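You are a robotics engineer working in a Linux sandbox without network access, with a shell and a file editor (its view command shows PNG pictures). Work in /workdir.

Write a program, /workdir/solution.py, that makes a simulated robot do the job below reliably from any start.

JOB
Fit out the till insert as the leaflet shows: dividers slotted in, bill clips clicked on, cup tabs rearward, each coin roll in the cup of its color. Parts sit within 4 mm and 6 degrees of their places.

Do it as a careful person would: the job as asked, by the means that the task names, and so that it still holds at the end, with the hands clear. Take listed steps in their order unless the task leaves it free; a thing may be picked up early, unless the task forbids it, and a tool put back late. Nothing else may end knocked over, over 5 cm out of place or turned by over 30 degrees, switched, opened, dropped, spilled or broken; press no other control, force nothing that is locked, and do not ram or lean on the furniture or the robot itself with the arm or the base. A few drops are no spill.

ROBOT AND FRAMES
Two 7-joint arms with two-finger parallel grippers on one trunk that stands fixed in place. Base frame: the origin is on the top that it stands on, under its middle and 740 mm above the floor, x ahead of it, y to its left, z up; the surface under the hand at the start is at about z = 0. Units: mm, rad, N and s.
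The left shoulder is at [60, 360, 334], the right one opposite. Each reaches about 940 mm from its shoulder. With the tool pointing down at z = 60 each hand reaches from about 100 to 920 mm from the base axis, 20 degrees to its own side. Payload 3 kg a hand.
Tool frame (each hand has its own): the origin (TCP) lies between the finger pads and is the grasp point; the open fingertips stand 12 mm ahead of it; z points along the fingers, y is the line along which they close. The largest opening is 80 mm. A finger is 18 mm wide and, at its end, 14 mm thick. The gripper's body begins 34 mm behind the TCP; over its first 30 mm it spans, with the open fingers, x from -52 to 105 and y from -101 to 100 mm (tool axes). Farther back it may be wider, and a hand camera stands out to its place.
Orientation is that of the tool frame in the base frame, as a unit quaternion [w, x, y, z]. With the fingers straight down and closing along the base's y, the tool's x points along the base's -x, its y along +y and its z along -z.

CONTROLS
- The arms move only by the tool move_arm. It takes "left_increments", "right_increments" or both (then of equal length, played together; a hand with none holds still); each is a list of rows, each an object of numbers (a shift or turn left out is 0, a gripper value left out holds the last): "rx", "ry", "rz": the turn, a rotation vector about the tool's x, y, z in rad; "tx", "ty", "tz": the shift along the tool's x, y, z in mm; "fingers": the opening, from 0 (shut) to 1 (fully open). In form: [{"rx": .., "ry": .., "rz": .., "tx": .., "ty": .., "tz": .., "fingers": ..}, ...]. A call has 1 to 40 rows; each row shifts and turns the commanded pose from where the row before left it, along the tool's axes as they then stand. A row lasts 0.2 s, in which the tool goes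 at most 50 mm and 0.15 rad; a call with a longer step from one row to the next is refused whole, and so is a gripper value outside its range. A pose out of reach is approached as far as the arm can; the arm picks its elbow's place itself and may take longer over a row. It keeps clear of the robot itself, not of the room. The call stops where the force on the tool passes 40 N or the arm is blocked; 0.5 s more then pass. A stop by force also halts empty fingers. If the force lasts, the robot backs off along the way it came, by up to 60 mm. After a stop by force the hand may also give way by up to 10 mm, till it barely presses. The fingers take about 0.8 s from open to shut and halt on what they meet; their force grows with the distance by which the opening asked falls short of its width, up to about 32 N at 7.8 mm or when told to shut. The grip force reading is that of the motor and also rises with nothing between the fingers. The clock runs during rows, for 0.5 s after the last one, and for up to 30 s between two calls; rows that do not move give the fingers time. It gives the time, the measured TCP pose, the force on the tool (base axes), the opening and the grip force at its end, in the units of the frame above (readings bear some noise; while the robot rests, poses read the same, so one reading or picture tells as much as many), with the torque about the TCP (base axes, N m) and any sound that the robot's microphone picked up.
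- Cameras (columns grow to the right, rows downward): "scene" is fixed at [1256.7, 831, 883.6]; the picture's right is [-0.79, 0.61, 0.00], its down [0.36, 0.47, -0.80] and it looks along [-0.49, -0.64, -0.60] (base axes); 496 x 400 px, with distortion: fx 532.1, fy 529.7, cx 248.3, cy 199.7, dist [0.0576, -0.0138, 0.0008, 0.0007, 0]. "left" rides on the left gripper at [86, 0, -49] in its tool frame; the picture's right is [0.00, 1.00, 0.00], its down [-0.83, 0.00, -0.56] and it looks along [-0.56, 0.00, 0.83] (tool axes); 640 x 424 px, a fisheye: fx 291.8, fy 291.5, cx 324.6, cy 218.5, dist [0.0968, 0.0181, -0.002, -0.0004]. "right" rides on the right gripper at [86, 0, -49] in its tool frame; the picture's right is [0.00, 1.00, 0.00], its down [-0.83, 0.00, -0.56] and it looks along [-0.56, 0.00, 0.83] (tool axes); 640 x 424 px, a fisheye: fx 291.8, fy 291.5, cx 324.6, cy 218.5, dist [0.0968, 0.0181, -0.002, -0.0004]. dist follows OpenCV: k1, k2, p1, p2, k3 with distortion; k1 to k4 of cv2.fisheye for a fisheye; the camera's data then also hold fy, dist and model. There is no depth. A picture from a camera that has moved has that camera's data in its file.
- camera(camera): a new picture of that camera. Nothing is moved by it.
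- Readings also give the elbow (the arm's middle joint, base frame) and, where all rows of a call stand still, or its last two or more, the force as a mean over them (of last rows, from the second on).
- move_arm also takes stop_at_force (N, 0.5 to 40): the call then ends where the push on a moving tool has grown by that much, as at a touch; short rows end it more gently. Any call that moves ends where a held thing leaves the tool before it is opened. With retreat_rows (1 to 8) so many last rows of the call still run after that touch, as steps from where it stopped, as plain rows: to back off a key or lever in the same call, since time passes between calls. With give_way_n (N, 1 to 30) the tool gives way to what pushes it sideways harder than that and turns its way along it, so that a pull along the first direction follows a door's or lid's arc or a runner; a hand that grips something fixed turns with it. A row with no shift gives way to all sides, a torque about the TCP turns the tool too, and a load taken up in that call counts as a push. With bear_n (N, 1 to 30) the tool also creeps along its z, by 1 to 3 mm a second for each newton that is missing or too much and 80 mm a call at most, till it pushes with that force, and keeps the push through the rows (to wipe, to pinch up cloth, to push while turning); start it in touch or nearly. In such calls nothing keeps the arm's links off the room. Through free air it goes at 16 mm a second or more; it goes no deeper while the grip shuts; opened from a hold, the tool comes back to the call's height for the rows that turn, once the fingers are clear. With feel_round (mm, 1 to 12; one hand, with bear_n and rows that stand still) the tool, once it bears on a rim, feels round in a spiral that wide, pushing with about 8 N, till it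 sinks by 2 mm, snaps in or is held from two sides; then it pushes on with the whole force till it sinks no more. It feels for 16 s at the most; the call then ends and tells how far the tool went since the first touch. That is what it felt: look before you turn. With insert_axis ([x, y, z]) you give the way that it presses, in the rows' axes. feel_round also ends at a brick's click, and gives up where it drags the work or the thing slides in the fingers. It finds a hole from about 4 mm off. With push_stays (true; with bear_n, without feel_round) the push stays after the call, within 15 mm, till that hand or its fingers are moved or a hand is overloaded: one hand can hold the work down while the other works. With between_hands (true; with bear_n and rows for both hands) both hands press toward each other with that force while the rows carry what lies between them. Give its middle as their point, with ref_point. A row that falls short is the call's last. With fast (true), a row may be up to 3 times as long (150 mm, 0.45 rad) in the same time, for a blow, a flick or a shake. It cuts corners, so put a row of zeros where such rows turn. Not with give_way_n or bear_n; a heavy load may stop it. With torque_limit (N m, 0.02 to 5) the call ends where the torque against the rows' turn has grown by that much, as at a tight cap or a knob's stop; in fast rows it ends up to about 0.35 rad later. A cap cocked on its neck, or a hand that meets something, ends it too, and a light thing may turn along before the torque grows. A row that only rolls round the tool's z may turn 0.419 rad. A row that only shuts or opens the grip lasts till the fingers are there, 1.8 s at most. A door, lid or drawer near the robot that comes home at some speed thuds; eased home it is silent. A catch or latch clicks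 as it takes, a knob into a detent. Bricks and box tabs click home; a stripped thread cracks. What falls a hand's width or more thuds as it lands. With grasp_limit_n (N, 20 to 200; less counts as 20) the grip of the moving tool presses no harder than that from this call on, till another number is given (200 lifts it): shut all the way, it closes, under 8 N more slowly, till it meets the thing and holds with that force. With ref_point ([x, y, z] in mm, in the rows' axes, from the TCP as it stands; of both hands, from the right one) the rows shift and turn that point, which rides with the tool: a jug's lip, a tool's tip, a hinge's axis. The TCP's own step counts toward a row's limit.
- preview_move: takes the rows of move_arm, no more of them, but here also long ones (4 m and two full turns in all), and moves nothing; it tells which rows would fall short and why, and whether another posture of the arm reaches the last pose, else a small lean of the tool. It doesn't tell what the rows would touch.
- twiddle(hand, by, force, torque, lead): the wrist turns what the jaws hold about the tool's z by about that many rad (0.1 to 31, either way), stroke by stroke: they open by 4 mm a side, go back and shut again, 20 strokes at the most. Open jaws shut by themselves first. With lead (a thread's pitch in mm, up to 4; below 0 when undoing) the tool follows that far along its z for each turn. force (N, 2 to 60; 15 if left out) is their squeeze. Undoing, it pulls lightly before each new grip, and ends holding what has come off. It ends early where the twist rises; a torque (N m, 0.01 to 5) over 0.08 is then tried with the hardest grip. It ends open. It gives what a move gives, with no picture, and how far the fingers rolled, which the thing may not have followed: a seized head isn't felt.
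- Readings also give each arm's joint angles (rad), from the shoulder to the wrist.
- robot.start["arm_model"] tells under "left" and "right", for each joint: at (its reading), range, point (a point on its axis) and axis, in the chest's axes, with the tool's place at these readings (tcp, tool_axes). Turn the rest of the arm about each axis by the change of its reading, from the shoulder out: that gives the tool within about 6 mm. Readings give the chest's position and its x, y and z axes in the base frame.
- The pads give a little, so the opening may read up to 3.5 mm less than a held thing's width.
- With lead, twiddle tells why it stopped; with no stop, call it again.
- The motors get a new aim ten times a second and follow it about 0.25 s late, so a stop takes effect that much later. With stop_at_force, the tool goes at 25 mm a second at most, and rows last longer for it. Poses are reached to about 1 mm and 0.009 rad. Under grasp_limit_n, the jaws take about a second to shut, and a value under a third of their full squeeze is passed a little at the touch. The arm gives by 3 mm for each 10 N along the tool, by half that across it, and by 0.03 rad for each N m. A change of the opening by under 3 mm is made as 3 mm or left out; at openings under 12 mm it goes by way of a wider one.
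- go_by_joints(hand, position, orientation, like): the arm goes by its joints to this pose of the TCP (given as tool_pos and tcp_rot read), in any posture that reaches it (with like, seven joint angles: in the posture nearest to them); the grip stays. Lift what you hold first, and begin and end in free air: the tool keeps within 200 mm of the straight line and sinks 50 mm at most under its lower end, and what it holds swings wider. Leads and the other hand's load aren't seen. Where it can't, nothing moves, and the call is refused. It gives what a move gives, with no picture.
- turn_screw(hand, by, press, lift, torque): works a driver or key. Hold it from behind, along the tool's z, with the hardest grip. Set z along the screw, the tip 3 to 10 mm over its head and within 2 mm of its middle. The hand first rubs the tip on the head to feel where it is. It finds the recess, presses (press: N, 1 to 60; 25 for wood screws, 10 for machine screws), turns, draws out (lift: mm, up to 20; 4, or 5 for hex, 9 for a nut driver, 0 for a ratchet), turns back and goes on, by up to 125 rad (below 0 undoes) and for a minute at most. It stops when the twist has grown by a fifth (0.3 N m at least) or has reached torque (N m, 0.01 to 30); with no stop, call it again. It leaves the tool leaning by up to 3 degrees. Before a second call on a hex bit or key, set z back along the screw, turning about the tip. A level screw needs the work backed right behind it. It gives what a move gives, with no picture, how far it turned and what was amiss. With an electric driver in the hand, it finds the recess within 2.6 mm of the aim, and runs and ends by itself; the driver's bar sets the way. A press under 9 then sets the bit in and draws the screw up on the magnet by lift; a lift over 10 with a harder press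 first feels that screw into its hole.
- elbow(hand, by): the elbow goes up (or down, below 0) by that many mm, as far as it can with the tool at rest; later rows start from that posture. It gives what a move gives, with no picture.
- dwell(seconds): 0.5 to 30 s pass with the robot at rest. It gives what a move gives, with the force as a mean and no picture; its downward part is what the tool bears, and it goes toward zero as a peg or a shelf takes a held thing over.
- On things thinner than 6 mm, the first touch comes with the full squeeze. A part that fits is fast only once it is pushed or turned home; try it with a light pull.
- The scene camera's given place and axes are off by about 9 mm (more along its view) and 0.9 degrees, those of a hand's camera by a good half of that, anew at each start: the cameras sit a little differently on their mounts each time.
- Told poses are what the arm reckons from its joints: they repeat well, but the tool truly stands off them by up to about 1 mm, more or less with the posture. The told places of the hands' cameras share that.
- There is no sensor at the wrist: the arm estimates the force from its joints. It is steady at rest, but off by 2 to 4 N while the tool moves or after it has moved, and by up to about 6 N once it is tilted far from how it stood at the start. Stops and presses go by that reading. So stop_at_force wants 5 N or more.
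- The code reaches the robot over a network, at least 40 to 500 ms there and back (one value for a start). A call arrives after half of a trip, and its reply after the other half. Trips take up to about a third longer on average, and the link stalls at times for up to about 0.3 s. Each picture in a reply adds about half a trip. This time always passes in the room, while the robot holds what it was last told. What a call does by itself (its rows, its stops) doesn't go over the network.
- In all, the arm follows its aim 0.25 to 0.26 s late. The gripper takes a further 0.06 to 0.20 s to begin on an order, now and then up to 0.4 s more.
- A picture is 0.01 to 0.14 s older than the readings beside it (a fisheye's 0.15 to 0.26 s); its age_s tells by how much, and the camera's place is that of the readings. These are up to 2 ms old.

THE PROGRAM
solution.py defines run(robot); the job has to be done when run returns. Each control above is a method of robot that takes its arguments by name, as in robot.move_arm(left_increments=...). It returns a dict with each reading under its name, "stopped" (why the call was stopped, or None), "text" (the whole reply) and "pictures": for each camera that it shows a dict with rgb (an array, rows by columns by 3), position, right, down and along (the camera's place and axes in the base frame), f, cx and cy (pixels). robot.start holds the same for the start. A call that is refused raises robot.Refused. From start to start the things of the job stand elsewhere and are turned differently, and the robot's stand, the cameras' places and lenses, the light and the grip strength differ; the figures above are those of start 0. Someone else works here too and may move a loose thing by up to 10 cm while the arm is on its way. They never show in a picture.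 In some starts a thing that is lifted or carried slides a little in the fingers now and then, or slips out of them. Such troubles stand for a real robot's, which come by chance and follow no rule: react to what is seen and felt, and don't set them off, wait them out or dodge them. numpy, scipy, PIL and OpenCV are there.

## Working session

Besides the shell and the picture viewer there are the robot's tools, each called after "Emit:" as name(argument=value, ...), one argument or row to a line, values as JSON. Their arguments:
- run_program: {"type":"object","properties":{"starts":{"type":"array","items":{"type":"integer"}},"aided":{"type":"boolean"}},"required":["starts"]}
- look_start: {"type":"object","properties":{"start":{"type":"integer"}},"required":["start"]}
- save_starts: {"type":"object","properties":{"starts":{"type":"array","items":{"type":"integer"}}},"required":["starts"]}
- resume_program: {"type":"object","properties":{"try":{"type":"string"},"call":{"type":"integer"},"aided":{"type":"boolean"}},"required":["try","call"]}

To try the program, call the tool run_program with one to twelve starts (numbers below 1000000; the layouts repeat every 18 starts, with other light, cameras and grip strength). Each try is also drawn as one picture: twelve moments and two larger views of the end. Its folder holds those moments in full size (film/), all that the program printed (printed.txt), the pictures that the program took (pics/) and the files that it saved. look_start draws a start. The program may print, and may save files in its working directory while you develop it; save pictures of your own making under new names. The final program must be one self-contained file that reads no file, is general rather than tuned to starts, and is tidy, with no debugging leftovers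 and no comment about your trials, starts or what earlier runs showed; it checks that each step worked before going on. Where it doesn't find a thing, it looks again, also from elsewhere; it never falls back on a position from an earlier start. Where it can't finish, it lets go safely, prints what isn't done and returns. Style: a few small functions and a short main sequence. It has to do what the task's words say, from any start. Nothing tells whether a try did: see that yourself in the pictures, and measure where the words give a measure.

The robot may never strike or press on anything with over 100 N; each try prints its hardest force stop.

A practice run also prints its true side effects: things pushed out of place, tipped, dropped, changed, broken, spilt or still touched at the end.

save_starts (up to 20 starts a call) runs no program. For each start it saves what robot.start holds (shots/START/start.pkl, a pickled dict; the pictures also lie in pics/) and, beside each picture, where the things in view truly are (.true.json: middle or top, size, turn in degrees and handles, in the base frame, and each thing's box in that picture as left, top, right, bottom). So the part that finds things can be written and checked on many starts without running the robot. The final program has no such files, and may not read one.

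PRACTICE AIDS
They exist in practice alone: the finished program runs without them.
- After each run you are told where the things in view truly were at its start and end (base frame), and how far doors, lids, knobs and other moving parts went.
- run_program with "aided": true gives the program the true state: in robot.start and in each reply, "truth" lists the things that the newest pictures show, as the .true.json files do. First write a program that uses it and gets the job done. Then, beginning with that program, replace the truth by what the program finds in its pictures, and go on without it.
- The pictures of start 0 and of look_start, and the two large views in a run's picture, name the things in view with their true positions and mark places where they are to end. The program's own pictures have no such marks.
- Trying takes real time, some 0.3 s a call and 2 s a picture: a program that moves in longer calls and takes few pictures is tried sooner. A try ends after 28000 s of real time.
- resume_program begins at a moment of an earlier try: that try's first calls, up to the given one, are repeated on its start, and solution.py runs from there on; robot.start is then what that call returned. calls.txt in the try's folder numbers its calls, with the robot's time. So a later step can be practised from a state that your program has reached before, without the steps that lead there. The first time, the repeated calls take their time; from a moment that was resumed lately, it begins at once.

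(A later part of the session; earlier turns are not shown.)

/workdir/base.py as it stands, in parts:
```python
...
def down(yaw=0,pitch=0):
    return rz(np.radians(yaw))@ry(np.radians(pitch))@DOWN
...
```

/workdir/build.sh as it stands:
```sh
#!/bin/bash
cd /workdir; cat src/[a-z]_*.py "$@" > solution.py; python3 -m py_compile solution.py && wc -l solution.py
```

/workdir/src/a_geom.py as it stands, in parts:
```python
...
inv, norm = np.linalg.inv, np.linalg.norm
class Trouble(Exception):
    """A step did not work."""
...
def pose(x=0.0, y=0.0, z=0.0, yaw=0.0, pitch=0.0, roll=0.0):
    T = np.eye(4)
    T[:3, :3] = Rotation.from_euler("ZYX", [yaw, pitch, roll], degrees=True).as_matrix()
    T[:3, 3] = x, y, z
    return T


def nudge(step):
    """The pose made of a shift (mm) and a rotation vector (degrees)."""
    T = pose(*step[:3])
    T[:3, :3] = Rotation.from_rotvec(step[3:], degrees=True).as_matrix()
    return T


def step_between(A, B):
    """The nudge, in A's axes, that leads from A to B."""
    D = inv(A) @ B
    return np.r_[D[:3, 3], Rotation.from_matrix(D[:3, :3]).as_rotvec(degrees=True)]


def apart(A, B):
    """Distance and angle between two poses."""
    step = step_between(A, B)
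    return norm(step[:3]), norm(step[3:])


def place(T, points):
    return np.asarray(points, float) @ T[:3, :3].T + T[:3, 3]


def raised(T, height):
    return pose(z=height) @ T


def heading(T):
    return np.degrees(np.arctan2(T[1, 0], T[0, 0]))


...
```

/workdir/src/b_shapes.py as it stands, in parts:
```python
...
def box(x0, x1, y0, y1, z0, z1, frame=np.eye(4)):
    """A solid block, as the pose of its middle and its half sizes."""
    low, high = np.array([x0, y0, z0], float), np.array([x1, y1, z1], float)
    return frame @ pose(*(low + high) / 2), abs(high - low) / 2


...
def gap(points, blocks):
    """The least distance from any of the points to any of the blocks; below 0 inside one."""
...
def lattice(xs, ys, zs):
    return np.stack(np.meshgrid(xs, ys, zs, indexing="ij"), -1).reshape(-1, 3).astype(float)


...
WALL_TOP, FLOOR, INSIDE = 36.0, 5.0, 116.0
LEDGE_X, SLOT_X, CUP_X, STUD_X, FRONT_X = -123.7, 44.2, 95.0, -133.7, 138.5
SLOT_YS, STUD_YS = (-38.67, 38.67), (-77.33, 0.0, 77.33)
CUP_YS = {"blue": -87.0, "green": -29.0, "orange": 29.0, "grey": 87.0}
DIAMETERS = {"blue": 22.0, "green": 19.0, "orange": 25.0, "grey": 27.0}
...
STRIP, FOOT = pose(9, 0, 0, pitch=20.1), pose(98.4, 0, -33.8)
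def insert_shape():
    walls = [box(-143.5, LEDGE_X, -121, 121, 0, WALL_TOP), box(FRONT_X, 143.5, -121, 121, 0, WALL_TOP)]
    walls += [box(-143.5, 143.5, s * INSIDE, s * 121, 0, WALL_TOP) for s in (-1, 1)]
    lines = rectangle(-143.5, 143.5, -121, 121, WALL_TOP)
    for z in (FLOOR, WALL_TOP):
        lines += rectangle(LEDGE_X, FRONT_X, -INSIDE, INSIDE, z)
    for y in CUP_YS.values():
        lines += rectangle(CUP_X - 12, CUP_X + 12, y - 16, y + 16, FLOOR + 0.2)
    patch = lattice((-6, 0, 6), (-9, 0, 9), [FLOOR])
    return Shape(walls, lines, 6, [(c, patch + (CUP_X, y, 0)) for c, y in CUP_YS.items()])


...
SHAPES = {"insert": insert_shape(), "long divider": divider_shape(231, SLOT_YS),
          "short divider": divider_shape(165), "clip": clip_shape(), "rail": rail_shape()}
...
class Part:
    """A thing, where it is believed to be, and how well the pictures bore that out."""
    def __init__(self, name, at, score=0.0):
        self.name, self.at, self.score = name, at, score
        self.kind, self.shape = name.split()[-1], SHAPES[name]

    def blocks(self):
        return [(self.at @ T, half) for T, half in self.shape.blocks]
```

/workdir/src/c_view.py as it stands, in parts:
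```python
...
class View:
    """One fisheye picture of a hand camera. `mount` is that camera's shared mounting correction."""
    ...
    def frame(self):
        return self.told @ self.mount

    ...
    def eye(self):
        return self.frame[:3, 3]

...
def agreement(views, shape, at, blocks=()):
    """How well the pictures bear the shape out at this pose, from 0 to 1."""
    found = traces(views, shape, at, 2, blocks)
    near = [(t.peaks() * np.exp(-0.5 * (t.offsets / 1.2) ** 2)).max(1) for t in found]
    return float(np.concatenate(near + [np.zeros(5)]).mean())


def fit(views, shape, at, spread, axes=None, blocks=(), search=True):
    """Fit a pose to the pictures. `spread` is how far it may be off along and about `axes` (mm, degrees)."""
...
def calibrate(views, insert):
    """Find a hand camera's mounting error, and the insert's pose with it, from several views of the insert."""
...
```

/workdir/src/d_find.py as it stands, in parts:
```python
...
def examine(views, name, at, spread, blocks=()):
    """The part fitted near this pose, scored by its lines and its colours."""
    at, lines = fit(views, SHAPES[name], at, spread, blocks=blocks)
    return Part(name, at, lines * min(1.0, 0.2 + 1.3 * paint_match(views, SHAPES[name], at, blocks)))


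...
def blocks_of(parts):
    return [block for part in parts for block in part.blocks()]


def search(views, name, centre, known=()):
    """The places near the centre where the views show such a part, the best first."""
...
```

View /workdir/v/a.png

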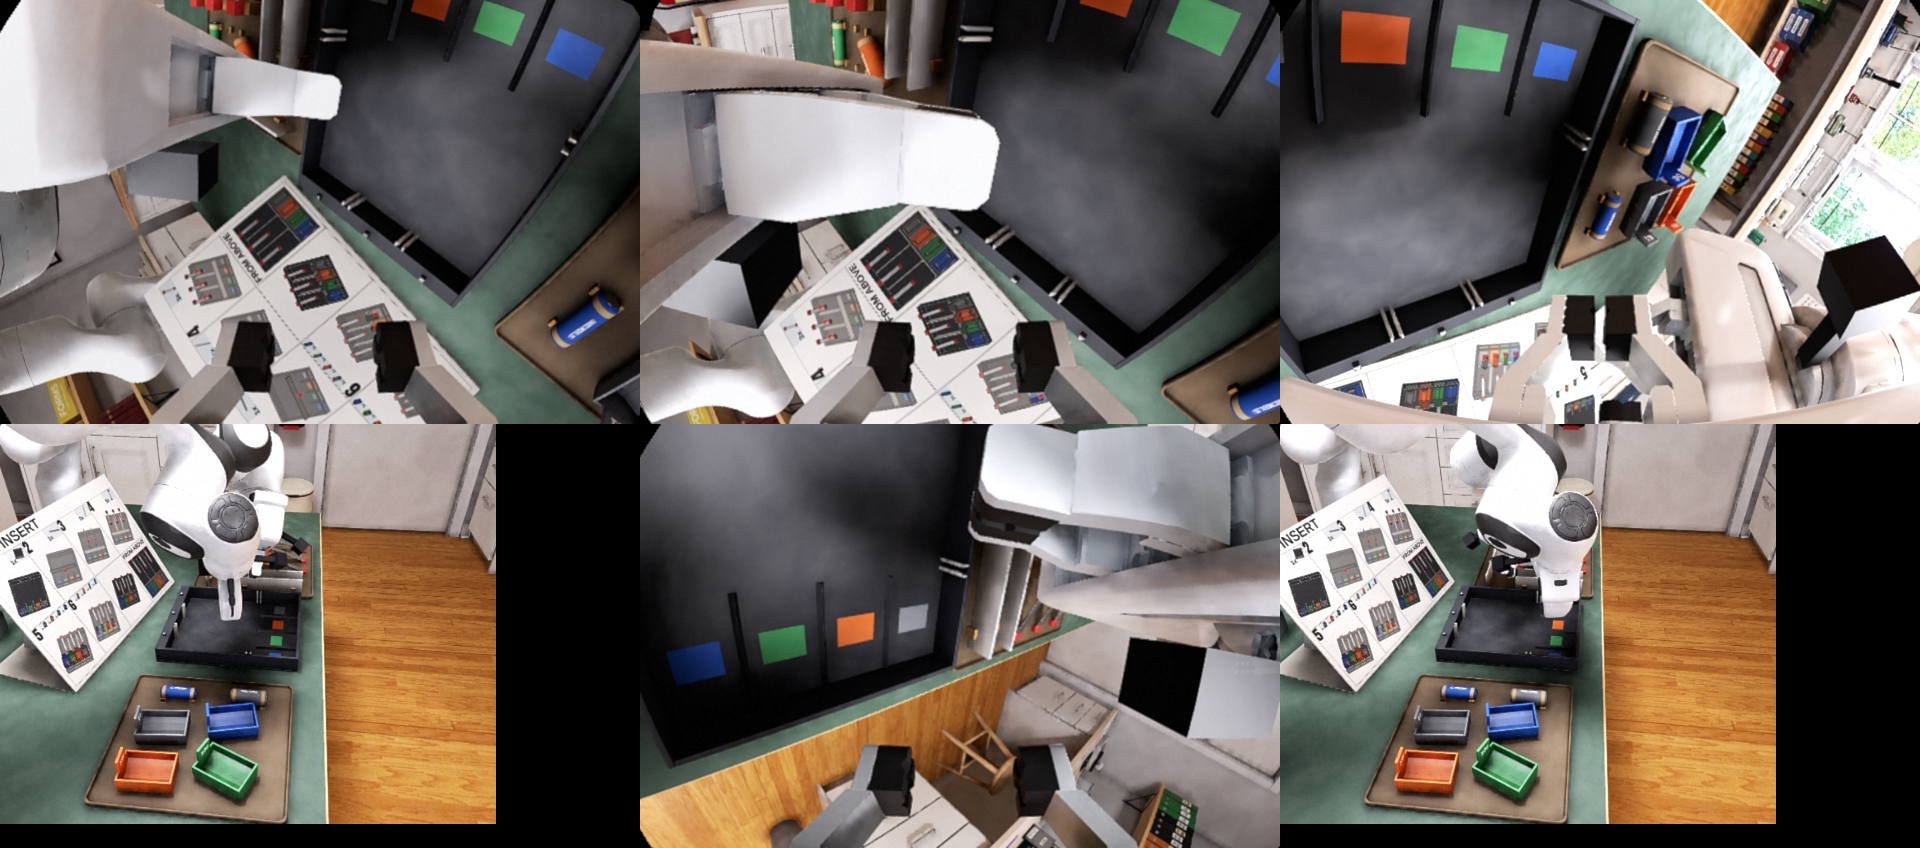

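```bash
cd /workdir && cat > src/e_arm.py <<'EOF'
# ---------------------------------------------------------------- arms

DOWN = pose(pitch=180)
CAMERA = pose(86, 0, -49, pitch=-34.2)
CRUISE = 130.0


def viewpoint(target, distance, yaw, elevation):
    """The tool pose from which the hand's camera looks at the target."""
    tool = pose(yaw=yaw, pitch=elevation - 55.8) @ DOWN
    return pose(*(target - place(tool @ CAMERA, (0, 0, distance)))) @ tool


def twist(tool, near):
    """The tool's turn about the vertical, within half a turn of `near`."""
    _, _, z, w = Rotation.from_matrix((tool @ DOWN)[:3, :3]).as_quat()
    return (np.degrees(2 * np.arctan2(z, w)) - near + 180) % 360 - 180 + near


def glide(start, end, first_yaw, last_yaw, pace):
    """Poses in short steps from start to end, turning about the vertical from the one yaw to the other."""
    a, b = (np.r_[T[:3, 3], yaw, step_between(pose(yaw=yaw), T @ DOWN)[3:]]
            for T, yaw in ((start, first_yaw), (end, last_yaw)))
    count = int(max(norm(b[:3] - a[:3]) / pace, (abs(b[3] - a[3]) + norm(b[4:] - a[4:])) / 8))
    return [(pose(*p[:4]) @ nudge(np.r_[0, 0, 0, p[4:]]) @ DOWN, p[3]) for p in np.linspace(a, b, count + 2)[1:]]


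class Arm:
    """One arm. It keeps the pose last commanded (`aim`) and how far the wrist is wound there (`yaw`)."""

    def __init__(self, robot, side):
        self.robot, self.side, self.sign = robot, side, 1 if side == "left" else -1
        self.mount, self.heard = np.eye(4), ""
        self.read(robot.start)
        self.aim, self.yaw = self.tool, twist(self.tool, 0)

    def read(self, reply):
        self.tool = pose(*reply[f"{self.side}_tool_pos"])
        self.tool[:3, :3] = Rotation.from_quat(np.roll(reply[f"{self.side}_tcp_rot"], -1)).as_matrix()
        self.opening, self.force = reply[f"{self.side}_grip_width"], np.array(reply[f"{self.side}_wrist_force"])

    def easy_yaw(self, tool):
        """The yaw at which the wrist stands in the middle of its range, with the tool at that place."""
        return np.degrees(np.arctan2(tool[1, 3] - 360 * self.sign, tool[0, 3] - 60)) - 45 * self.sign

    def strain(self, tool):
        return abs(twist(tool, self.easy_yaw(tool)) - self.easy_yaw(tool))

    def play(self, path, **options):
        """Follow (pose, yaw) steps; says whether the arm got to their end."""
        for first in range(0, len(path), 40):
            rows = []
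            for then, self.yaw in path[first:first + 40]:
                step = step_between(self.aim, then) * np.repeat([1, np.pi / 180], 3)
                rows.append(dict(zip(("tx", "ty", "tz", "rx", "ry", "rz"), step.tolist())))
                self.aim = then
            reply = self.robot.move_arm(**{f"{self.side}_increments": rows}, **options)
            self.read(reply)
            self.heard = reply["text"]
            distance, angle = apart(self.aim, self.tool)
            if reply["stopped"] or distance > 12 or angle > 4:
                self.aim, self.yaw = self.tool, twist(self.tool, self.yaw)
                return False
        return True

    def move(self, *targets, pace=30, unwind=False, **options):
        """Go through the poses. With `unwind`, the wrist turns the way that keeps it within its range."""
        path = [(self.aim, self.yaw)]
        for index, target in enumerate(targets):
            now, yaw = path[-1]
            if max(apart(now, target)) > 0.01:
                path += glide(now, target, yaw, twist(target, self.easy_yaw(target) if unwind and index else yaw), pace)
                path.append(path[-1])
        return self.play(path[1:], **options)

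    def travel(self, target, pace=45):
        """Go up, across and down to a pose in free air."""
        up, over = (raised(T, max(0, CRUISE - T[2, 3])) for T in (self.aim, target))
        if not self.move(up, over, target, pace=pace, unwind=True):
            raise Trouble(f"the {self.side} hand did not get where it should")

    def slack(self):
        """What must be added to a pose for the tool to stand there."""
        return self.aim @ inv(self.tool)

    def reach(self, target):
        """Go to a near pose in free air, as exactly as the arm can."""
        for _ in range(3):
            self.move(self.slack() @ target, pace=15)
            if np.all(np.less(apart(self.tool, target), (0.3, 0.15))):
                break

    def ease(self, *targets, force=8):
        """Go slowly through near poses; says whether it got through without meeting that force."""
        slack = self.slack()
        return self.move(*(slack @ target for target in targets), pace=4, stop_at_force=force)

    def grip(self, opening):
        self.read(self.robot.move_arm(**{f"{self.side}_increments": [{"fingers": min(opening / 80, 1.0)}]}))

    def look(self):
        self.read(self.robot.dwell(seconds=0.5))
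        return View(self.robot.camera(camera=self.side)["pictures"][self.side], self.tool, self.opening, self.mount)

    def look_at(self, target, distance, yaw, elevation):
        """A picture of the target; the yaw is given for the right arm and mirrored for the left."""
        self.travel(viewpoint(target, distance, -self.sign * yaw, elevation))
        return self.look()

    def park(self):
        self.travel(pose(450, 450 * self.sign, 300, -40 * self.sign) @ DOWN)


EOF
cat > src/f_job.py <<'EOF'
# ---------------------------------------------------------------- the workplace

SHORT_X = (LEDGE_X + SLOT_X - 2) / 2
STEPS = [("long divider", pose(SLOT_X, 0, FLOOR, 90))]
STEPS += [("short divider", pose(SHORT_X, y, FLOOR)) for y in SLOT_YS]
STEPS += [("clip", pose(STUD_X, y, WALL_TOP + 8)) for y in STUD_YS]
STEPS += [(f"{colour} cup", pose(CUP_X, y, FLOOR)) for colour, y in CUP_YS.items()]
STEPS += [(f"{colour} roll", pose(CUP_X, y, FLOOR + 4.5 + DIAMETERS[colour] / 2)) for colour, y in CUP_YS.items()]
SURE = 0.38


class Cell:
    """The two arms, the insert, which steps are done, and the loose things last seen."""

    def __init__(self, robot):
        self.left, self.right = Arm(robot, "left"), Arm(robot, "right")
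        self.insert, self.done, self.loose, self.busy = None, set(), [], None

    def other(self, arm):
        return self.right if arm is self.left else self.left

    def use(self, arm):
        """Get the other arm out of this one's way."""
        if self.busy is not arm:
            self.other(arm).park()
        self.busy = arm
        return arm

    def arm_for(self, at):
        return self.left if at[1, 3] > self.insert.at[1, 3] else self.right

    def seated(self):
        return [Part(STEPS[step][0], self.insert.at @ STEPS[step][1]) for step in self.done]


def find_insert(cell, arm):
    for target in ((510, 0, 0), (540, 120, 0), (540, -120, 0)):
        found = search([arm.look_at(target, 400, 0, 85)], "insert", target)[0]
        if found.score > 0.25:
            cell.insert = Part("insert", pose(*found.at[:2, 3], 0, heading(found.at)))
            return
    raise Trouble("the insert is not in sight")


def calibrate_camera(cell, arm):
    cell.use(arm).grip(80)
    for _ in range(3):
        middle = place(cell.insert.at, (0, 0, 20))
        views = [arm.look_at(middle, *how) for how in ((270, 0, 85), (250, -50, 62), (250, 70, 60), (250, 170, 62), (270, 170, 85))]
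        at, score = calibrate(views, cell.insert)
        log("calibrated", arm.side, score, step_between(np.eye(4), arm.mount), at)
        if min(agreement([view], cell.insert.shape, at) for view in views) > 0.5:
            cell.insert.at = at
            return
        arm.mount[:] = np.eye(4)
        find_insert(cell, arm)
    raise Trouble("the insert's pictures do not agree")


def survey(cell, arm, names):
    """Look over the table on this arm's side, and note the loose things of these names there."""
    cell.use(arm).grip(80)
    centre = cell.insert.at[:3, 3] + (30, 290 * arm.sign, 0)
    views = [arm.look_at(centre + shift, 340, 0, elevation) for shift, elevation in
             (((20, -80 * arm.sign, 0), 85), ((20, 80 * arm.sign, 0), 85), ((0, 0, 0), 62))]
    cell.loose = [part for part in cell.loose if part.name not in names or cell.arm_for(part.at) is not arm]
    for name in names:
        most = max(1, sum(step[0] == name for step in STEPS))
        found = search(views, name, centre, cell.seated() + [p for p in cell.loose if p.name in names])
        cell.loose += [part for part in found[:most] if part.score > SURE]
        log("survey", name, *[(round(p.score, 2), p.at) for p in found[:most + 1]])
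    keep("survey", views, cell.loose)


# ---------------------------------------------------------------- picking

def hand_points(opening):
    """Points on the fingers, the gripper's body and the camera, in the tool frame."""
    across = np.outer((-1, 1), opening / 2 + np.array([0, 4.7, 9.3, 14])).ravel()
    return np.r_[lattice(np.linspace(-9, 9, 5), across, np.arange(12, -34, -4)),
                 lattice((-10, 0, 10), np.outer((-1, 1), opening / 2 + np.array([20, 27])).ravel(), [-22]),
                 lattice((-25, -8, 8, 25), np.linspace(-100, 100, 15), [-34]),
                 lattice(np.linspace(40, 105, 6), (-20, 0, 20), [-34])]


def grasps(part):
    """Ways to take the part: (tool pose in its frame, opening beforehand, width held, fit for seating)."""
    if part.kind == "divider":
        return [(pose(0, 0, 32, yaw) @ DOWN, 20, 4, True) for yaw in (0, 180)]
    if part.kind == "cup":
        return [(pose(-39.5, 0, 50, yaw) @ DOWN, 22, 5, True) for yaw in (90, -90)]
    if part.kind == "roll":
        width = 2 * part.shape.radius
        return [(pose(x, 0, 8, yaw) @ DOWN, width + room, width, True)
                for x in (0, 10, -10) for room in (16, 8) for yaw in (0, 180)]
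    if part.at[2, 2] > 0.7:
        return [(pose(0, 0, 6.5, 180) @ DOWN, opening, 20, True) for opening in (34, 28)]
    side = STRIP @ pose(roll=-90 * np.sign(part.at[2, 1]))
    return [(side @ pose(x, y, 9, 180) @ DOWN, 16, 3, False) for x in (64, 70, 76, 58) for y in (0, 4, -4)]


def best_grasp(cell, arm, part, seat):
    """The way of taking the part with most room for the hand and least winding of the wrist, and its merit."""
    blocks = blocks_of([cell.insert] + cell.seated() + [other for other in cell.loose if other is not part])
    rated = []
    for rank, way in enumerate(grasps(part)):
        tool = part.at @ way[0]
        room = min(gap(place(tool, hand_points(way[1])), blocks), 4)
        strain = max(arm.strain(tool), arm.strain(cell.insert.at @ seat @ way[0]) * way[3])
        rated.append((room - 0.03 * rank - 0.01 * strain - 0.1 * max(strain - 150, 0) + 3 * way[3], way))
    return max(rated, key=lambda pair: pair[0])


def refit(views, part, spread, blocks=()):
    """Bring a part's pose up to date from close pictures."""
    found = examine(views, part.name, part.at, spread, blocks)
    log("refit", part.name, round(found.score, 2), step_between(pose(*part.at[:3, 3]), found.at @ inv(part.at) @ pose(*part.at[:3, 3])))
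    keep("refit", views, [found])
    if found.score < SURE - 0.08:
        raise Trouble(f"the {part.name} is not where it was")
    part.at = found.at


class Hold:
    """A part in a hand; `grip` is its pose in the tool frame."""

    def __init__(self, arm, part, width):
        self.arm, self.part, self.width, self.grip = arm, part, width, inv(arm.tool) @ part.at

    def check(self):
        if not self.width - 3.6 < self.arm.opening < self.width + 2.5 or self.arm.opening < 0.9:
            raise Trouble(f"the {self.part.name} is not in the hand")

    def measure(self, view):
        """See how the part sits between the pads, where it can slide and swing."""
        self.check()
        at, score = fit([view], self.part.shape, view.tool @ self.grip, [3, 0.5, 2, 0.5, 3, 0.5], axes=view.tool)
        log("in hand", self.part.name, round(score, 2), step_between(np.eye(4), inv(view.tool) @ at @ inv(self.grip)), "w", self.arm.opening)
        keep("hand", [view], [Part(self.part.name, at)])
        self.part.at, self.grip = at, inv(view.tool) @ at

    def tool_for(self, at):
        return at @ inv(self.grip)


def close_on(arm, part, way):
    """From just before the grasp: move in, shut the fingers, and check what they hold."""
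    grasp, _, width, _ = way
    target = part.at @ grasp
    if not arm.ease(target):
        log("touched early", step_between(target, arm.tool), arm.force)
        if apart(arm.tool, target)[0] > 6:
            raise Trouble(f"something is in the way of the {part.name}")
        arm.move(arm.aim @ pose(z=-1))
    arm.grip(0)
    off = step_between(target, arm.tool)
    part.at = arm.tool @ inv(grasp @ nudge(off * [1, 0, 1, 0, 1, 0]))
    hold = Hold(arm, part, width)
    log("closed", part.name, arm.opening, off, arm.force)
    hold.check()
    return hold


def pick(cell, arm, part, way):
    cell.use(arm).grip(way[1])
    others = blocks_of(other for other in cell.loose if other is not part)
    arm.travel(raised(part.at @ way[0], 90))
    views = [arm.look()]
    refit(views, part, [3, 3, 0.7, 1, 1, 2], others)
    arm.move(arm.slack() @ part.at @ way[0] @ pose(z=-35))
    views.append(arm.look())
    refit(views, part, [1.5, 1.5, 1, 1, 1, 1], others)
    arm.reach(part.at @ way[0] @ pose(z=-26))
    hold = close_on(arm, part, way)
    cell.loose.remove(part)
    arm.move(raised(arm.aim, 45), pace=12)
    return hold


def hand_over(cell, hold):
    """Pass a clip that was taken by its strip to the other hand, which takes it by its head."""
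    giver, taker, part = hold.arm, cell.other(hold.arm), hold.part
    tilted = pose(560, cell.insert.at[1, 3], 165, roll=45 * giver.sign)
    spot = min((tilted @ pose(yaw=yaw) @ pose(-45) for yaw in (0, 180)), key=lambda at: hold.tool_for(at)[2, 2])
    giver.travel(hold.tool_for(spot), pace=30)
    hold.measure(giver.look())
    way = (pose(0, 0, 6.5, 180) @ DOWN, 36, 20, True)
    taker.grip(way[1])
    taker.travel(part.at @ way[0] @ pose(z=-110))
    views = []
    for back in (60, 25):
        taker.move(taker.slack() @ part.at @ way[0] @ pose(z=-back), pace=15)
        views.append(taker.look())
        refit(views, part, [2, 2, 2, 2, 2, 2], giver.look().fingers if back == 60 else blocks)
        blocks = ()
    taker.reach(part.at @ way[0] @ pose(z=-20))
    taken = close_on(taker, part, way)
    giver.grip(20)
    giver.move(giver.aim @ pose(z=-40), giver.aim @ pose(20, 0, -110), pace=20)
    cell.use(taker)
    return taken


# ---------------------------------------------------------------- seating

def line_up(cell, hold, seat, height):
    """Hover over the seat, and measure the insert and the held part in one picture."""
    arm = hold.arm
    arm.travel(raised(hold.tool_for(cell.insert.at @ seat), height), pace=30)
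    view = arm.look()
    hold.measure(view)
    blocks = blocks_of(cell.seated() + [hold.part])
    at, score = fit([view], cell.insert.shape, cell.insert.at, [3, 3, 0.3, 0, 0, 1], blocks=blocks)
    log("insert", round(score, 2), step_between(cell.insert.at, at))
    keep("insert", [view], [Part("insert", at)])
    cell.insert.at = pose(*at[:2, 3], 0, heading(at))
    return cell.insert.at @ seat


def short_of(hold, seat):
    """How far the held part stands above its seat."""
    return (hold.arm.tool @ hold.grip)[2, 3] - seat[2, 3]


def seat_divider(cell, hold, seat):
    """Dip one end into its slot, slide it home, then bring the other end down."""
    arm, seat = hold.arm, line_up(cell, hold, seat, 55)
    half = hold.part.shape.blocks[0][1][0]
    end = 1 if seat[0, 0] > -0.5 else -1

    def tilted(slide, height, dip):
        corner = pose(end * half)
        return hold.tool_for(seat @ pose(end * slide, 0, height) @ corner @ pose(pitch=end * np.degrees(dip / half / 2)) @ inv(corner))

    arm.reach(tilted(-1.5, 42, 10))
    ok = arm.ease(tilted(-1.5, 26, 10)); log("dip", ok, arm.force, short_of(hold, seat))
    ok = arm.ease(tilted(1.2, 26, 10), force=12); log("slide", ok, arm.force, step_between(tilted(1.2, 26, 10), arm.tool))
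    ok = arm.ease(tilted(1.2, 24, 0), force=12); log("level", ok, arm.force, short_of(hold, seat))
    ok = arm.ease(tilted(0.5, -4, 0), force=15); log("down", ok, arm.force, short_of(hold, seat), arm.heard[:200])


def seat_clip(cell, hold, seat):
    arm, seat = hold.arm, line_up(cell, hold, seat, 25)
    arm.reach(hold.tool_for(raised(seat, 12)))
    ok = arm.ease(hold.tool_for(raised(seat, -10)), force=28); log("press", ok, arm.force, short_of(hold, seat), arm.heard[:200])


def seat_cup(cell, hold, seat):
    arm, seat = hold.arm, line_up(cell, hold, seat, 60)
    arm.reach(hold.tool_for(raised(seat, 36)))
    ok = arm.ease(hold.tool_for(raised(seat, -4)), force=8); log("down", ok, arm.force, short_of(hold, seat), arm.heard[:200])


def seat_roll(cell, hold, seat):
    arm, seat = hold.arm, line_up(cell, hold, seat, 70)
    tool = hold.tool_for(seat)
    tool = raised(tool, FLOOR + 30 + 13.5 - tool[2, 3])
    arm.reach(raised(tool, 12))
    ok = arm.ease(tool); log("down", ok, arm.force, short_of(hold, seat))


SEATING = {"divider": seat_divider, "clip": seat_clip, "cup": seat_cup, "roll": seat_roll}


def fit_part(cell, step):
    name, seat = STEPS[step]
    options = [(*best_grasp(cell, cell.arm_for(part.at), part, seat), part) for part in cell.loose if part.name == name]
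    if not options:
        raise Trouble(f"no {name} in sight")
    merit, way, part = max(options, key=lambda option: option[0])
    log("grasp", name, merit, part.at, way[0], way[1:])
    hold = pick(cell, cell.arm_for(part.at), part, way)
    if not way[3]:
        hold = hand_over(cell, hold)
    arm = hold.arm
    if part.kind == "roll" or name == "short divider":
        seat = min((seat, seat @ pose(yaw=180)), key=lambda at: arm.strain(hold.tool_for(cell.insert.at @ at)))
    SEATING[part.kind](cell, hold, seat)
    arm.grip(hold.width + 12)
    arm.move(raised(arm.aim, 70), pace=20)
    view = arm.look()
    placed = examine([view], name, cell.insert.at @ seat, [3, 3, 1, 1, 1, 2])
    log("placed", name, round(placed.score, 2), step_between(cell.insert.at @ seat, placed.at))
    keep("placed", [view], [placed])
    cell.done.add(step)


NAMES = ["short divider", "long divider", "clip", "rail"] + [name for name, _ in STEPS[6:]]


def run(robot):
    cell = Cell(robot)
    find_insert(cell, cell.use(cell.left))
    for arm in (cell.right, cell.left):
        calibrate_camera(cell, arm)
        survey(cell, arm, NAMES[:4] + NAMES[8:] if arm is cell.left else NAMES[4:])
    for step, (name, _) in enumerate(STEPS):
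        for attempt in range(2):
            try:
                fit_part(cell, step)
                break
            except Trouble as trouble:
                print(trouble); log("TROUBLE", trouble)
                arm = cell.busy
                arm.grip(arm.opening + 10)
                survey(cell, arm, [name])
    cell.busy.park()
EOF
cat > dbg.py <<'EOF'


# ---- dev only
import pickle
np.set_printoptions(suppress=True, precision=2, linewidth=200)
_LOG = open("log.txt", "w"); _N = [0]; _T = [0.0]; _TRUTH = {}; _CALLS = [0]
def _fmt(a):
    if isinstance(a, np.ndarray) and a.shape == (4, 4):
        return "<%.1f %.1f %.1f | %.1f %.1f %.1f>" % (*a[:3, 3], *Rotation.from_matrix(a[:3, :3]).as_euler("ZYX", degrees=True))
    if isinstance(a, np.ndarray): return "[" + " ".join("%.1f" % x for x in a.ravel()) + "]"
    if isinstance(a, (float, np.floating)): return "%.2f" % a
    if isinstance(a, tuple): return "(" + " ".join(map(_fmt, a)) + ")"
    return str(a).replace("\n", " / ")
def log(*a):
    print("%4.0f c%d" % (_T[0], _CALLS[0]), *map(_fmt, a), file=_LOG, flush=True)
def keep(tag, views, parts):
    _N[0] += 1
    pickle.dump({"views": [dict(pic=v.picture, tool=v.tool, opening=v.opening, mount=v.mount.copy(), truth=v.truth) for v in views],
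                 "parts": [(p.name, p.at) for p in parts]}, open("k%03d_%s.pkl" % (_N[0], tag), "wb"))
    log("   kept", _N[0], tag)
_vi = View.__init__
def _init(self, picture, tool, opening, mount, *more):
    _vi(self, picture, tool, opening, mount, *more); self.picture, self.opening, self.truth = dict(picture), opening, _TRUTH.get("last")
View.__init__ = _init
class _Spy:
    def __init__(self, robot): self._r = robot; self.start = robot.start; self.Refused = robot.Refused
    def __getattr__(self, name):
        f = getattr(self._r, name)
        def call(**k):
            r = f(**k); _T[0] = r.get("time", _T[0]); _CALLS[0] += 1
            text = r.get("text", "")
            odd = [l for l in text.split("\n") if not l.startswith(("left_", "right_", "time", "chest", "left joints", "right joints")) and l.strip()]
            if name != "camera" and (odd or r.get("stopped")): log("      ..", name, r.get("stopped"), " / ".join(odd)[:300])
            if r.get("truth") and name == "camera":
                _TRUTH["last"] = r["truth"]
                for t in r["truth"]:
                    seen = _TRUTH.setdefault(t["name"], [])
                    if not any(norm(np.subtract(t["centre"], o["centre"])) < 1.5 and abs(t["yaw"] - o["yaw"]) < 1.5 for o in seen):
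                        seen.append(t); log("      truth", t["name"], t["centre"], t["yaw"], t["tilt"])
            return r
        return call
_run = run
def run(robot):
    _run(_Spy(robot))
EOF
python3 - <<'EOF'
s=open('/workdir/src/b_shapes.py').read()
s=s.replace('''        self.kind, self.shape = name.split()[-1], SHAPES[name]
''','''        self.kind, self.shape = name.split()[-1], SHAPES[name]
        if self.kind == "roll":
            self.at = pose(*at[:3, 3], heading(at), -np.degrees(np.arcsin(at[2, 0])))
''')
s=s.replace('''    patch = lattice(''','''    ribs = [box(SLOT_X + a * 2.5, SLOT_X + a * 5.6, b * (INSIDE - 5), b * INSIDE, FLOOR, 33) for a in (-1, 1) for b in (-1, 1)]
    studs = [box(STUD_X - 2.85, STUD_X + 2.85, y - 2.85, y + 2.85, WALL_TOP, 42) for y in STUD_YS]
    patch = lattice(''') if False else s
open('/workdir/src/b_shapes.py','w').write(s)
EOF
./build.sh dbg.py
```

```text
986 solution.py
```

Emit:
run_program(
  starts=[20],
  aided=true,
)

```text
start 20: the program ran to its end; ended at 732 s after 407 calls; force stops 0; side effects: none; picture: runs/008_start20/film.png
truly, at the start (base frame, mm): till insert middle [543.0, 69.0, 22.0], turned 90.0 degrees; long divider middle [447.0, 350.0, 22.0], turned 90.0 degrees; short divider middle [605.0, 239.0, 22.0], turned -180.0 degrees; short divider middle [605.0, 279.0, 22.0], turned -180.0 degrees; nickel cup middle [578.0, -213.0, 31.0], turned 104.0 degrees; nickel roll middle [470.0, -148.0, 15.0], turned 90.0 degrees; dime cup middle [582.0, -311.0, 31.0], turned 66.0 degrees; dime roll middle [524.0, 451.0, 13.0], turned 90.0 degrees; quarter cup middle [465.0, -325.0, 31.0], turned 92.0 degrees; quarter roll middle [521.0, 342.0, 16.0], turned 130.0 degrees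; dollar cup middle [465.0, -237.0, 31.0], turned 95.0 degrees; dollar roll middle [600.0, -148.0, 18.0], turned 90.0 degrees; bill clip middle [640.0, 337.0, 27.0], turned 90.0 degrees; bill clip middle [640.0, 395.0, 27.0], turned 90.0 degrees; bill clip middle [639.0, 453.0, 27.0], turned 90.0 degrees; divider tray middle [564.0, 351.0, 17.0], turned 90.0 degrees
truly, at the end (base frame, mm): till insert middle [541.0, 72.0, 22.0], turned 90.0 degrees; long divider middle [583.0, 72.0, 22.0], turned 90.0 degrees; short divider middle [500.0, 110.0, 22.0], turned 180.0 degrees; short divider middle [500.0, 33.0, 22.0], turned 180.0 degrees; nickel cup middle [636.0, -15.0, 31.0], turned 90.0 degrees; nickel roll middle [637.0, -15.0, 19.0], turned 90.0 degrees; dime cup middle [637.0, 44.0, 31.0], turned 90.0 degrees; dime roll middle [636.0, 44.0, 18.0], turned 90.0 degrees; quarter cup middle [636.0, 101.0, 31.0], turned 90.0 degrees; quarter roll middle [635.0, 101.0, 21.0], turned 90.0 degrees; dollar cup middle [637.0, 157.0, 31.0], turned 90.0 degrees; dollar roll middle [637.0, 158.0, 22.0], turned 90.0 degrees; bill clip middle [455.0, -6.0, 29.0], turned 89.0 degrees; bill clip middle [455.0, 72.0, 29.0], turned 90.0 degrees; bill clip middle [455.0, 149.0, 29.0], turned 90.0 degrees; divider tray middle [564.0, 352.0, 17.0], turned 90.0 degrees
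```

View /workdir/runs/008_start20/film.png

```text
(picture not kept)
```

```bash
cd /workdir; grep -v "kept" runs/008_start20/log.txt | cut -c1-170 | sed -n '18,135p'
```

```text
  26 c12       truth till leaflet [219.0, 69.0, 133.0] 77.00 0
  42 c21 calibrated right 0.80 [1.2 -1.0 7.5 -0.3 -0.2 0.1] <542.6 68.7 0.1 | -0.1 -0.0 0.0>
  58 c31 survey blue cup (0.76 <577.8 -213.2 4.5 | 13.9 0.1 0.1>) (0.17 <465.4 -325.0 4.0 | 1.9 -0.3 -0.2>)
  58 c31 survey green cup (0.74 <581.5 -311.2 4.1 | -24.2 0.3 -0.3>) (0.17 <465.4 -325.0 4.0 | 1.9 -0.3 -0.2>)
  58 c31 survey orange cup (0.81 <465.4 -325.0 4.0 | 1.9 -0.3 -0.2>) (0.17 <465.4 -237.0 4.3 | 4.8 -0.1 0.0>)
  58 c31 survey grey cup (0.79 <465.4 -237.0 4.3 | 4.8 -0.1 0.1>) (0.32 <643.0 -23.7 4.4 | 1.9 2.1 -0.8>)
  58 c31 survey blue roll (0.85 <470.3 -148.2 15.7 | 0.0 -0.5 0.0>) (0.15 <596.6 -224.9 9.2 | 14.0 0.5 0.0>)
  58 c31 survey green roll (0.11 <556.8 -301.0 15.5 | 66.7 -0.5 -0.0>) (0.09 <589.9 -330.7 14.6 | -22.4 -1.7 0.0>)
  58 c31 survey orange roll (0.16 <452.0 -341.1 13.1 | 0.8 1.5 -0.0>) (0.13 <479.8 -306.9 20.4 | -179.0 -2.0 0.0>)
  58 c31 survey grey roll (0.73 <600.0 -148.2 18.9 | 0.0 0.1 -0.0>) (0.14 <492.7 -234.9 19.2 | 93.9 0.5 0.0>)
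 103 c48 calibrated left 0.80 [2.0 3.2 -4.2 -1.1 0.1 0.1] <542.8 70.2 0.4 | -0.2 -0.0 0.0>
 120 c58 survey short divider (0.75 <605.0 281.3 5.3 | 0.1 -0.3 0.4>) (0.70 <604.4 240.2 4.4 | 179.8 -0.1 0.8>) (0.16 <449.5 320.0 5.0 | 90.1 -0.2 0.1>)
 120 c58 survey long divider (0.53 <449.2 352.7 5.1 | 90.1 -0.2 0.5>) (0.13 <514.9 189.7 0.6 | 179.8 0.2 0.5>)
 120 c58 survey clip (0.71 <592.8 337.4 42.0 | 0.3 -1.2 -0.2>) (0.65 <592.0 395.7 44.6 | -0.3 0.6 1.7>) (0.65 <591.9 453.2 44.7 | 0.0 0.3 1.0>) (0.15 <593.2 401.1 31.3 | 
 120 c58 survey rail (0.56 <439.7 359.1 9.5 | 90.1 -0.2 -1.1>) (0.54 <457.0 318.2 1.5 | -89.8 0.2 0.9>)
 120 c58 survey blue roll (0.14 <524.2 453.5 12.4 | -179.1 0.5 0.0>) (0.14 <519.3 345.3 15.9 | -140.3 0.5 0.0>)
 120 c58 survey green roll (0.74 <524.1 452.8 14.3 | -179.7 -0.1 0.0>) (0.14 <523.1 341.0 16.9 | -140.4 0.8 0.0>)
 120 c58 survey orange roll (0.80 <520.4 343.8 16.6 | 40.0 -0.4 0.0>) (0.22 <523.3 475.1 19.6 | 179.0 0.9 0.0>)
 120 c58 survey grey roll (0.17 <434.3 454.4 20.9 | -90.5 -0.3 0.0>) (0.16 <434.2 252.1 20.0 | -89.4 0.0 0.0>)
 120 c58 grasp long divider -5.47 <449.2 352.7 5.1 | 90.1 -0.2 0.5> <0.0 0.0 32.0 | -0.0 0.0 180.0> (20 4 True)
 152 c62 refit long divider 0.65 [-0.3 -0.8 0.1 -0.2 0.4 -0.2]
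 155 c65 refit long divider 0.65 [-0.2 -0.1 0.2 0.0 0.5 0.1]
 164 c70 closed long divider 3.40 [0.2 0.6 -0.4 0.0 -0.0 -0.4] [2.3 1.2 1.2]
 172 c74       truth long divider [585.0, 68.0, 76.0] 90.00 0
 172 c74 in hand long divider 0.65 [-0.4 -0.1 -0.1 -0.0 0.6 0.3] w 3.40
 172 c74 insert 0.81 [0.1 0.2 -0.2 -0.0 -0.0 -0.0]
 178 c78 dip True [0.3 1.4 1.8] 30.68
 180 c79 slide True [1.2 -1.1 2.7] [-0.9 0.1 -0.0 -0.3 -0.2 -0.0]
 181 c80 level True [0.5 -0.2 3.3] 24.42
 184 c81 down True [-1.3 0.8 13.7] 0.82 time: 183.8 / left_tool_pos: [587.4, 71.7, 38.1] / left_tcp_rot: [0.003, 0.707, 0.707, -0.003] / left_wrist_force: [-1.3, 0.8, 13.
 189 c85       truth long divider [585.0, 70.0, 22.0] 90.00 0
 189 c85 placed long divider 0.35 [1.1 -0.0 0.0 0.0 -0.1 0.1]
 189 c85 grasp short divider 6.19 <605.0 281.3 5.3 | 0.1 -0.3 0.4> <0.0 0.0 32.0 | 180.0 0.0 180.0> (20 4 True)
 197 c89 refit short divider 0.73 [0.1 -0.0 -0.0 0.1 0.0 -0.2]
 201 c92 refit short divider 0.69 [-0.3 -0.2 0.1 0.1 0.2 -0.0]
 210 c97 closed short divider 3.40 [0.6 -0.8 -0.0 0.2 -0.1 -0.1] [2.3 0.2 1.6]
 217 c101       truth short divider [502.0, 32.0, 75.0] -180.00 0
 217 c101 in hand short divider 0.73 [-1.0 1.2 -0.4 -0.2 -4.7 0.3] w 3.40
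 217 c101 insert 0.78 [-0.1 0.2 0.4 0.0 -0.0 0.1]
 224 c105 dip True [0.5 1.2 1.5] 31.30
 225 c106 slide True [0.0 1.9 1.3] [0.6 0.3 -0.2 0.1 0.1 -0.2]
 227 c107 level True [1.7 1.5 1.6] 24.34
 230 c108 down True [0.0 4.0 10.7] 0.27 time: 229.6 / left_tool_pos: [501.3, 30.4, 37.0] / left_tcp_rot: [-0.037, 0.0, 0.999, 0.002] / left_wrist_force: [0.0, 4.0, 10.7] 
 235 c112       truth short divider [502.0, 30.0, 22.0] -180.00 0
 235 c112 placed short divider 0.80 [-0.2 -0.4 0.3 0.1 -0.4 0.1]
 235 c112 grasp short divider 5.91 <604.4 240.2 4.4 | 179.8 -0.1 0.8> <0.0 0.0 32.0 | -0.0 0.0 180.0> (20 4 True)
 242 c116 refit short divider 0.78 [0.9 0.6 0.1 0.2 -0.2 0.2]
 245 c119 refit short divider 0.72 [0.4 -0.2 0.4 0.4 -0.2 0.1]
 254 c124 closed short divider 3.40 [0.2 -0.1 0.2 0.0 -0.3 -0.0] [2.9 -1.3 1.2]
 261 c128       truth short divider [502.0, 110.0, 76.0] -180.00 0
 261 c128 in hand short divider 0.59 [-1.3 1.3 -0.5 -0.1 0.7 0.3] w 3.40
 261 c128 insert 0.77 [-0.2 -0.3 0.2 -0.0 -0.0 -0.1]
 268 c132 dip True [0.0 -0.1 2.1] 30.86
 269 c133 slide True [0.3 1.3 0.0] [-0.4 -0.4 0.0 -0.1 0.3 -0.0]
 271 c134 level True [2.4 2.2 0.6] 24.60
 273 c135 down True [1.7 2.6 11.9] 0.08 time: 273.4 / left_tool_pos: [501.6, 107.8, 36.4] / left_tcp_rot: [0.008, 0.0, 1.0, -0.004] / left_wrist_force: [1.7, 2.6, 11.9] /
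 279 c139       truth short divider [501.0, 108.0, 22.0] 180.00 0
 279 c139 placed short divider 0.64 [0.2 0.3 0.3 -0.4 0.4 -0.1]
 279 c139 grasp clip 5.68 <592.8 337.4 42.0 | 0.3 -1.2 -0.2> <0.0 0.0 6.5 | -0.0 0.0 180.0> (34 20 True)
 288 c143 refit clip 0.75 [0.4 0.7 0.0 -0.0 -0.1 -0.3]
 292 c146 refit clip 0.78 [-0.0 -0.1 0.3 0.0 -0.2 0.0]
 301 c151 closed clip 19.50 [0.2 -0.3 0.8 0.1 -0.3 -0.3] [0.7 3.5 0.7]
 309 c155       truth bill clip [456.0, -7.0, 51.0] 89.00 1
 309 c155 in hand clip 0.69 [-2.9 -0.6 0.1 -0.1 1.5 0.1] w 19.50
 309 c155 insert 0.72 [0.3 -0.9 0.0 0.0 0.0 0.2]
 316 c159       .. move_arm stopped in row 7 (left hand): the force on the tool changed by as much as was asked; the commanded pose now lies on the row's line, as far alo
 316 c159 press False [-0.4 3.5 2.8] -0.53 time: 316.0 / left_tool_pos: [410.2, -8.4, 49.2] / left_tcp_rot: [0.001, 1.0, -0.004, -0.011] / left_wrist_force: [-0.4, 3.5, 2
 321 c163       truth short divider [502.0, 108.0, 22.0] -180.00 0
 321 c163       truth bill clip [457.0, -9.0, 29.0] 90.00 0
 321 c163 placed clip 0.70 [0.8 0.2 0.4 -0.1 -0.2 -0.6]
 321 c163 grasp clip 5.61 <592.0 395.7 44.6 | -0.3 0.6 1.7> <0.0 0.0 6.5 | -0.0 0.0 180.0> (34 20 True)
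 328 c167 refit clip 0.67 [1.5 0.3 0.0 -0.0 -0.1 -0.1]
 332 c170 refit clip 0.67 [0.1 -0.1 -0.1 -0.1 -0.0 -0.0]
 340 c175 closed clip 19.50 [0.1 0.4 0.3 -0.0 0.3 -0.1] [2.0 1.1 2.0]
 348 c179       truth bill clip [456.0, 69.0, 51.0] 90.00 2
 348 c179 in hand clip 0.73 [-0.0 -0.6 0.7 -0.1 -0.4 0.1] w 19.50
 348 c179 insert 0.72 [0.2 -0.0 0.3 0.0 0.0 -0.0]
 355 c183       .. move_arm stopped in row 7 (left hand): the force on the tool changed by as much as was asked; the commanded pose now lies on the row's line, as far alo
 355 c183 press False [0.2 2.3 1.5] 1.36 time: 355.4 / left_tool_pos: [409.8, 69.3, 52.3] / left_tcp_rot: [-0.006, 1.0, 0.0, 0.004] / left_wrist_force: [0.2, 2.3, 1.5] / 
 360 c187       truth bill clip [456.0, 70.0, 29.0] 90.00 0
 360 c187 placed clip 0.40 [-0.9 0.8 0.6 0.0 -0.3 0.0]
 360 c187 grasp clip 5.55 <591.9 453.2 44.7 | 0.0 0.3 1.0> <0.0 0.0 6.5 | -0.0 0.0 180.0> (34 20 True)
 367 c191 refit clip 0.67 [1.1 0.7 0.1 -0.0 -0.0 -0.3]
 371 c194 refit clip 0.68 [0.3 0.1 -0.1 -0.0 -0.1 -0.0]
 379 c199 closed clip 19.50 [-0.5 0.4 0.1 -0.1 -0.0 -0.1] [2.1 1.6 1.2]
 387 c203       truth bill clip [455.0, 148.0, 51.0] 90.00 1
 387 c203 in hand clip 0.77 [0.3 -0.6 0.8 -0.0 -0.6 0.1] w 19.50
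 387 c203 insert 0.68 [-1.0 0.4 -0.0 -0.0 -0.0 -0.1]
 394 c207       .. move_arm stopped in row 7 (left hand): the force on the tool changed by as much as was asked; the commanded pose now lies on the row's line, as far alo
 394 c207 press False [0.0 1.4 0.9] 1.21 time: 394.3 / left_tool_pos: [408.1, 147.7, 52.4] / left_tcp_rot: [0.0, 1.0, -0.002, 0.003] / left_wrist_force: [0.0, 1.4, 0.9] /
 399 c211       truth till insert [541.0, 70.0, 22.0] 90.00 0
 399 c211       truth long divider [583.0, 70.0, 22.0] 90.00 0
 399 c211       truth short divider [499.0, 109.0, 22.0] 180.00 0
 399 c211       truth short divider [500.0, 31.0, 22.0] -180.00 0
 399 c211       truth bill clip [455.0, -7.0, 29.0] 89.00 0
 399 c211       truth bill clip [455.0, 148.0, 29.0] 90.00 0
 399 c211 placed clip 0.62 [-1.0 0.8 0.5 -0.0 -0.2 -0.2]
 399 c211 grasp blue cup 6.57 <577.8 -213.2 4.5 | 13.9 0.1 0.1> <-39.5 0.0 50.0 | -90.0 0.0 180.0> (22 5 True)
 411 c216 refit blue cup 0.83 [0.1 0.2 -0.1 -0.2 -0.2 -0.3]
 414 c219 refit blue cup 0.81 [0.0 0.2 -0.4 -0.0 -0.2 0.1]
 423 c224 closed blue cup 4.30 [-0.1 -0.1 -0.1 -0.2 -0.1 -0.0] [-1.1 -0.6 2.0]
 430 c228       truth nickel cup [636.0, -18.0, 92.0] 90.00 0
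 430 c228 in hand blue cup 0.78 [0.8 0.5 -0.7 0.0 -0.2 0.1] w 4.30
 430 c228 insert 0.60 [-1.2 0.9 0.1 0.0 0.0 0.2]
 438 c232       .. move_arm stopped in row 12 (right hand): the force on the tool changed by as much as was asked; the commanded pose now lies on the row's line, as far a
 438 c232 down False [-0.5 -1.2 1.7] -0.14 time: 438.2 / left_tool_pos: [449.5, 449.5, 299.2] / left_tcp_rot: [0.002, 0.343, 0.939, 0.0] / left_wrist_force: [-0.4, 0.5, 0
 443 c236       truth nickel cup [636.0, -16.0, 31.0] 90.00 0
 443 c236 placed blue cup 0.86 [-0.0 0.8 -0.0 -0.4 -0.1 -0.0]
 443 c236 grasp green cup 6.87 <581.5 -311.2 4.1 | -24.2 0.3 -0.3> <-39.5 0.0 50.0 | -90.0 0.0 180.0> (22 5 True)
 449 c240 refit green cup 0.79 [0.1 0.1 0.0 0.0 0.0 0.4]
 453 c243 refit green cup 0.81 [-0.2 -0.0 0.4 0.0 -0.0 -0.1]
 462 c248 closed green cup 4.30 [-0.2 -0.4 -0.7 0.0 0.3 -0.0] [-1.2 -0.8 1.3]
 470 c252       truth dime cup [635.0, 42.0, 90.0] 90.00 0
 470 c252 in hand green cup 0.77 [-0.5 0.6 0.1 0.0 -0.0 0.1] w 4.30
 470 c252 insert 0.56 [-0.4 0.1 0.1 0.0 0.0 0.1]
 478 c256       .. move_arm stopped in row 12 (right hand): the force on the tool changed by as much as was asked; the commanded pose now lies on the row's line, as far a
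 478 c256 down False [-0.6 -1.5 2.2] -0.51 time: 477.8 / left_tool_pos: [449.4, 449.6, 299.2] / left_tcp_rot: [0.002, 0.343, 0.939, 0.0] / left_wrist_force: [-0.5, 1.4, -
 482 c260       truth dime cup [636.0, 43.0, 31.0] 90.00 0
```

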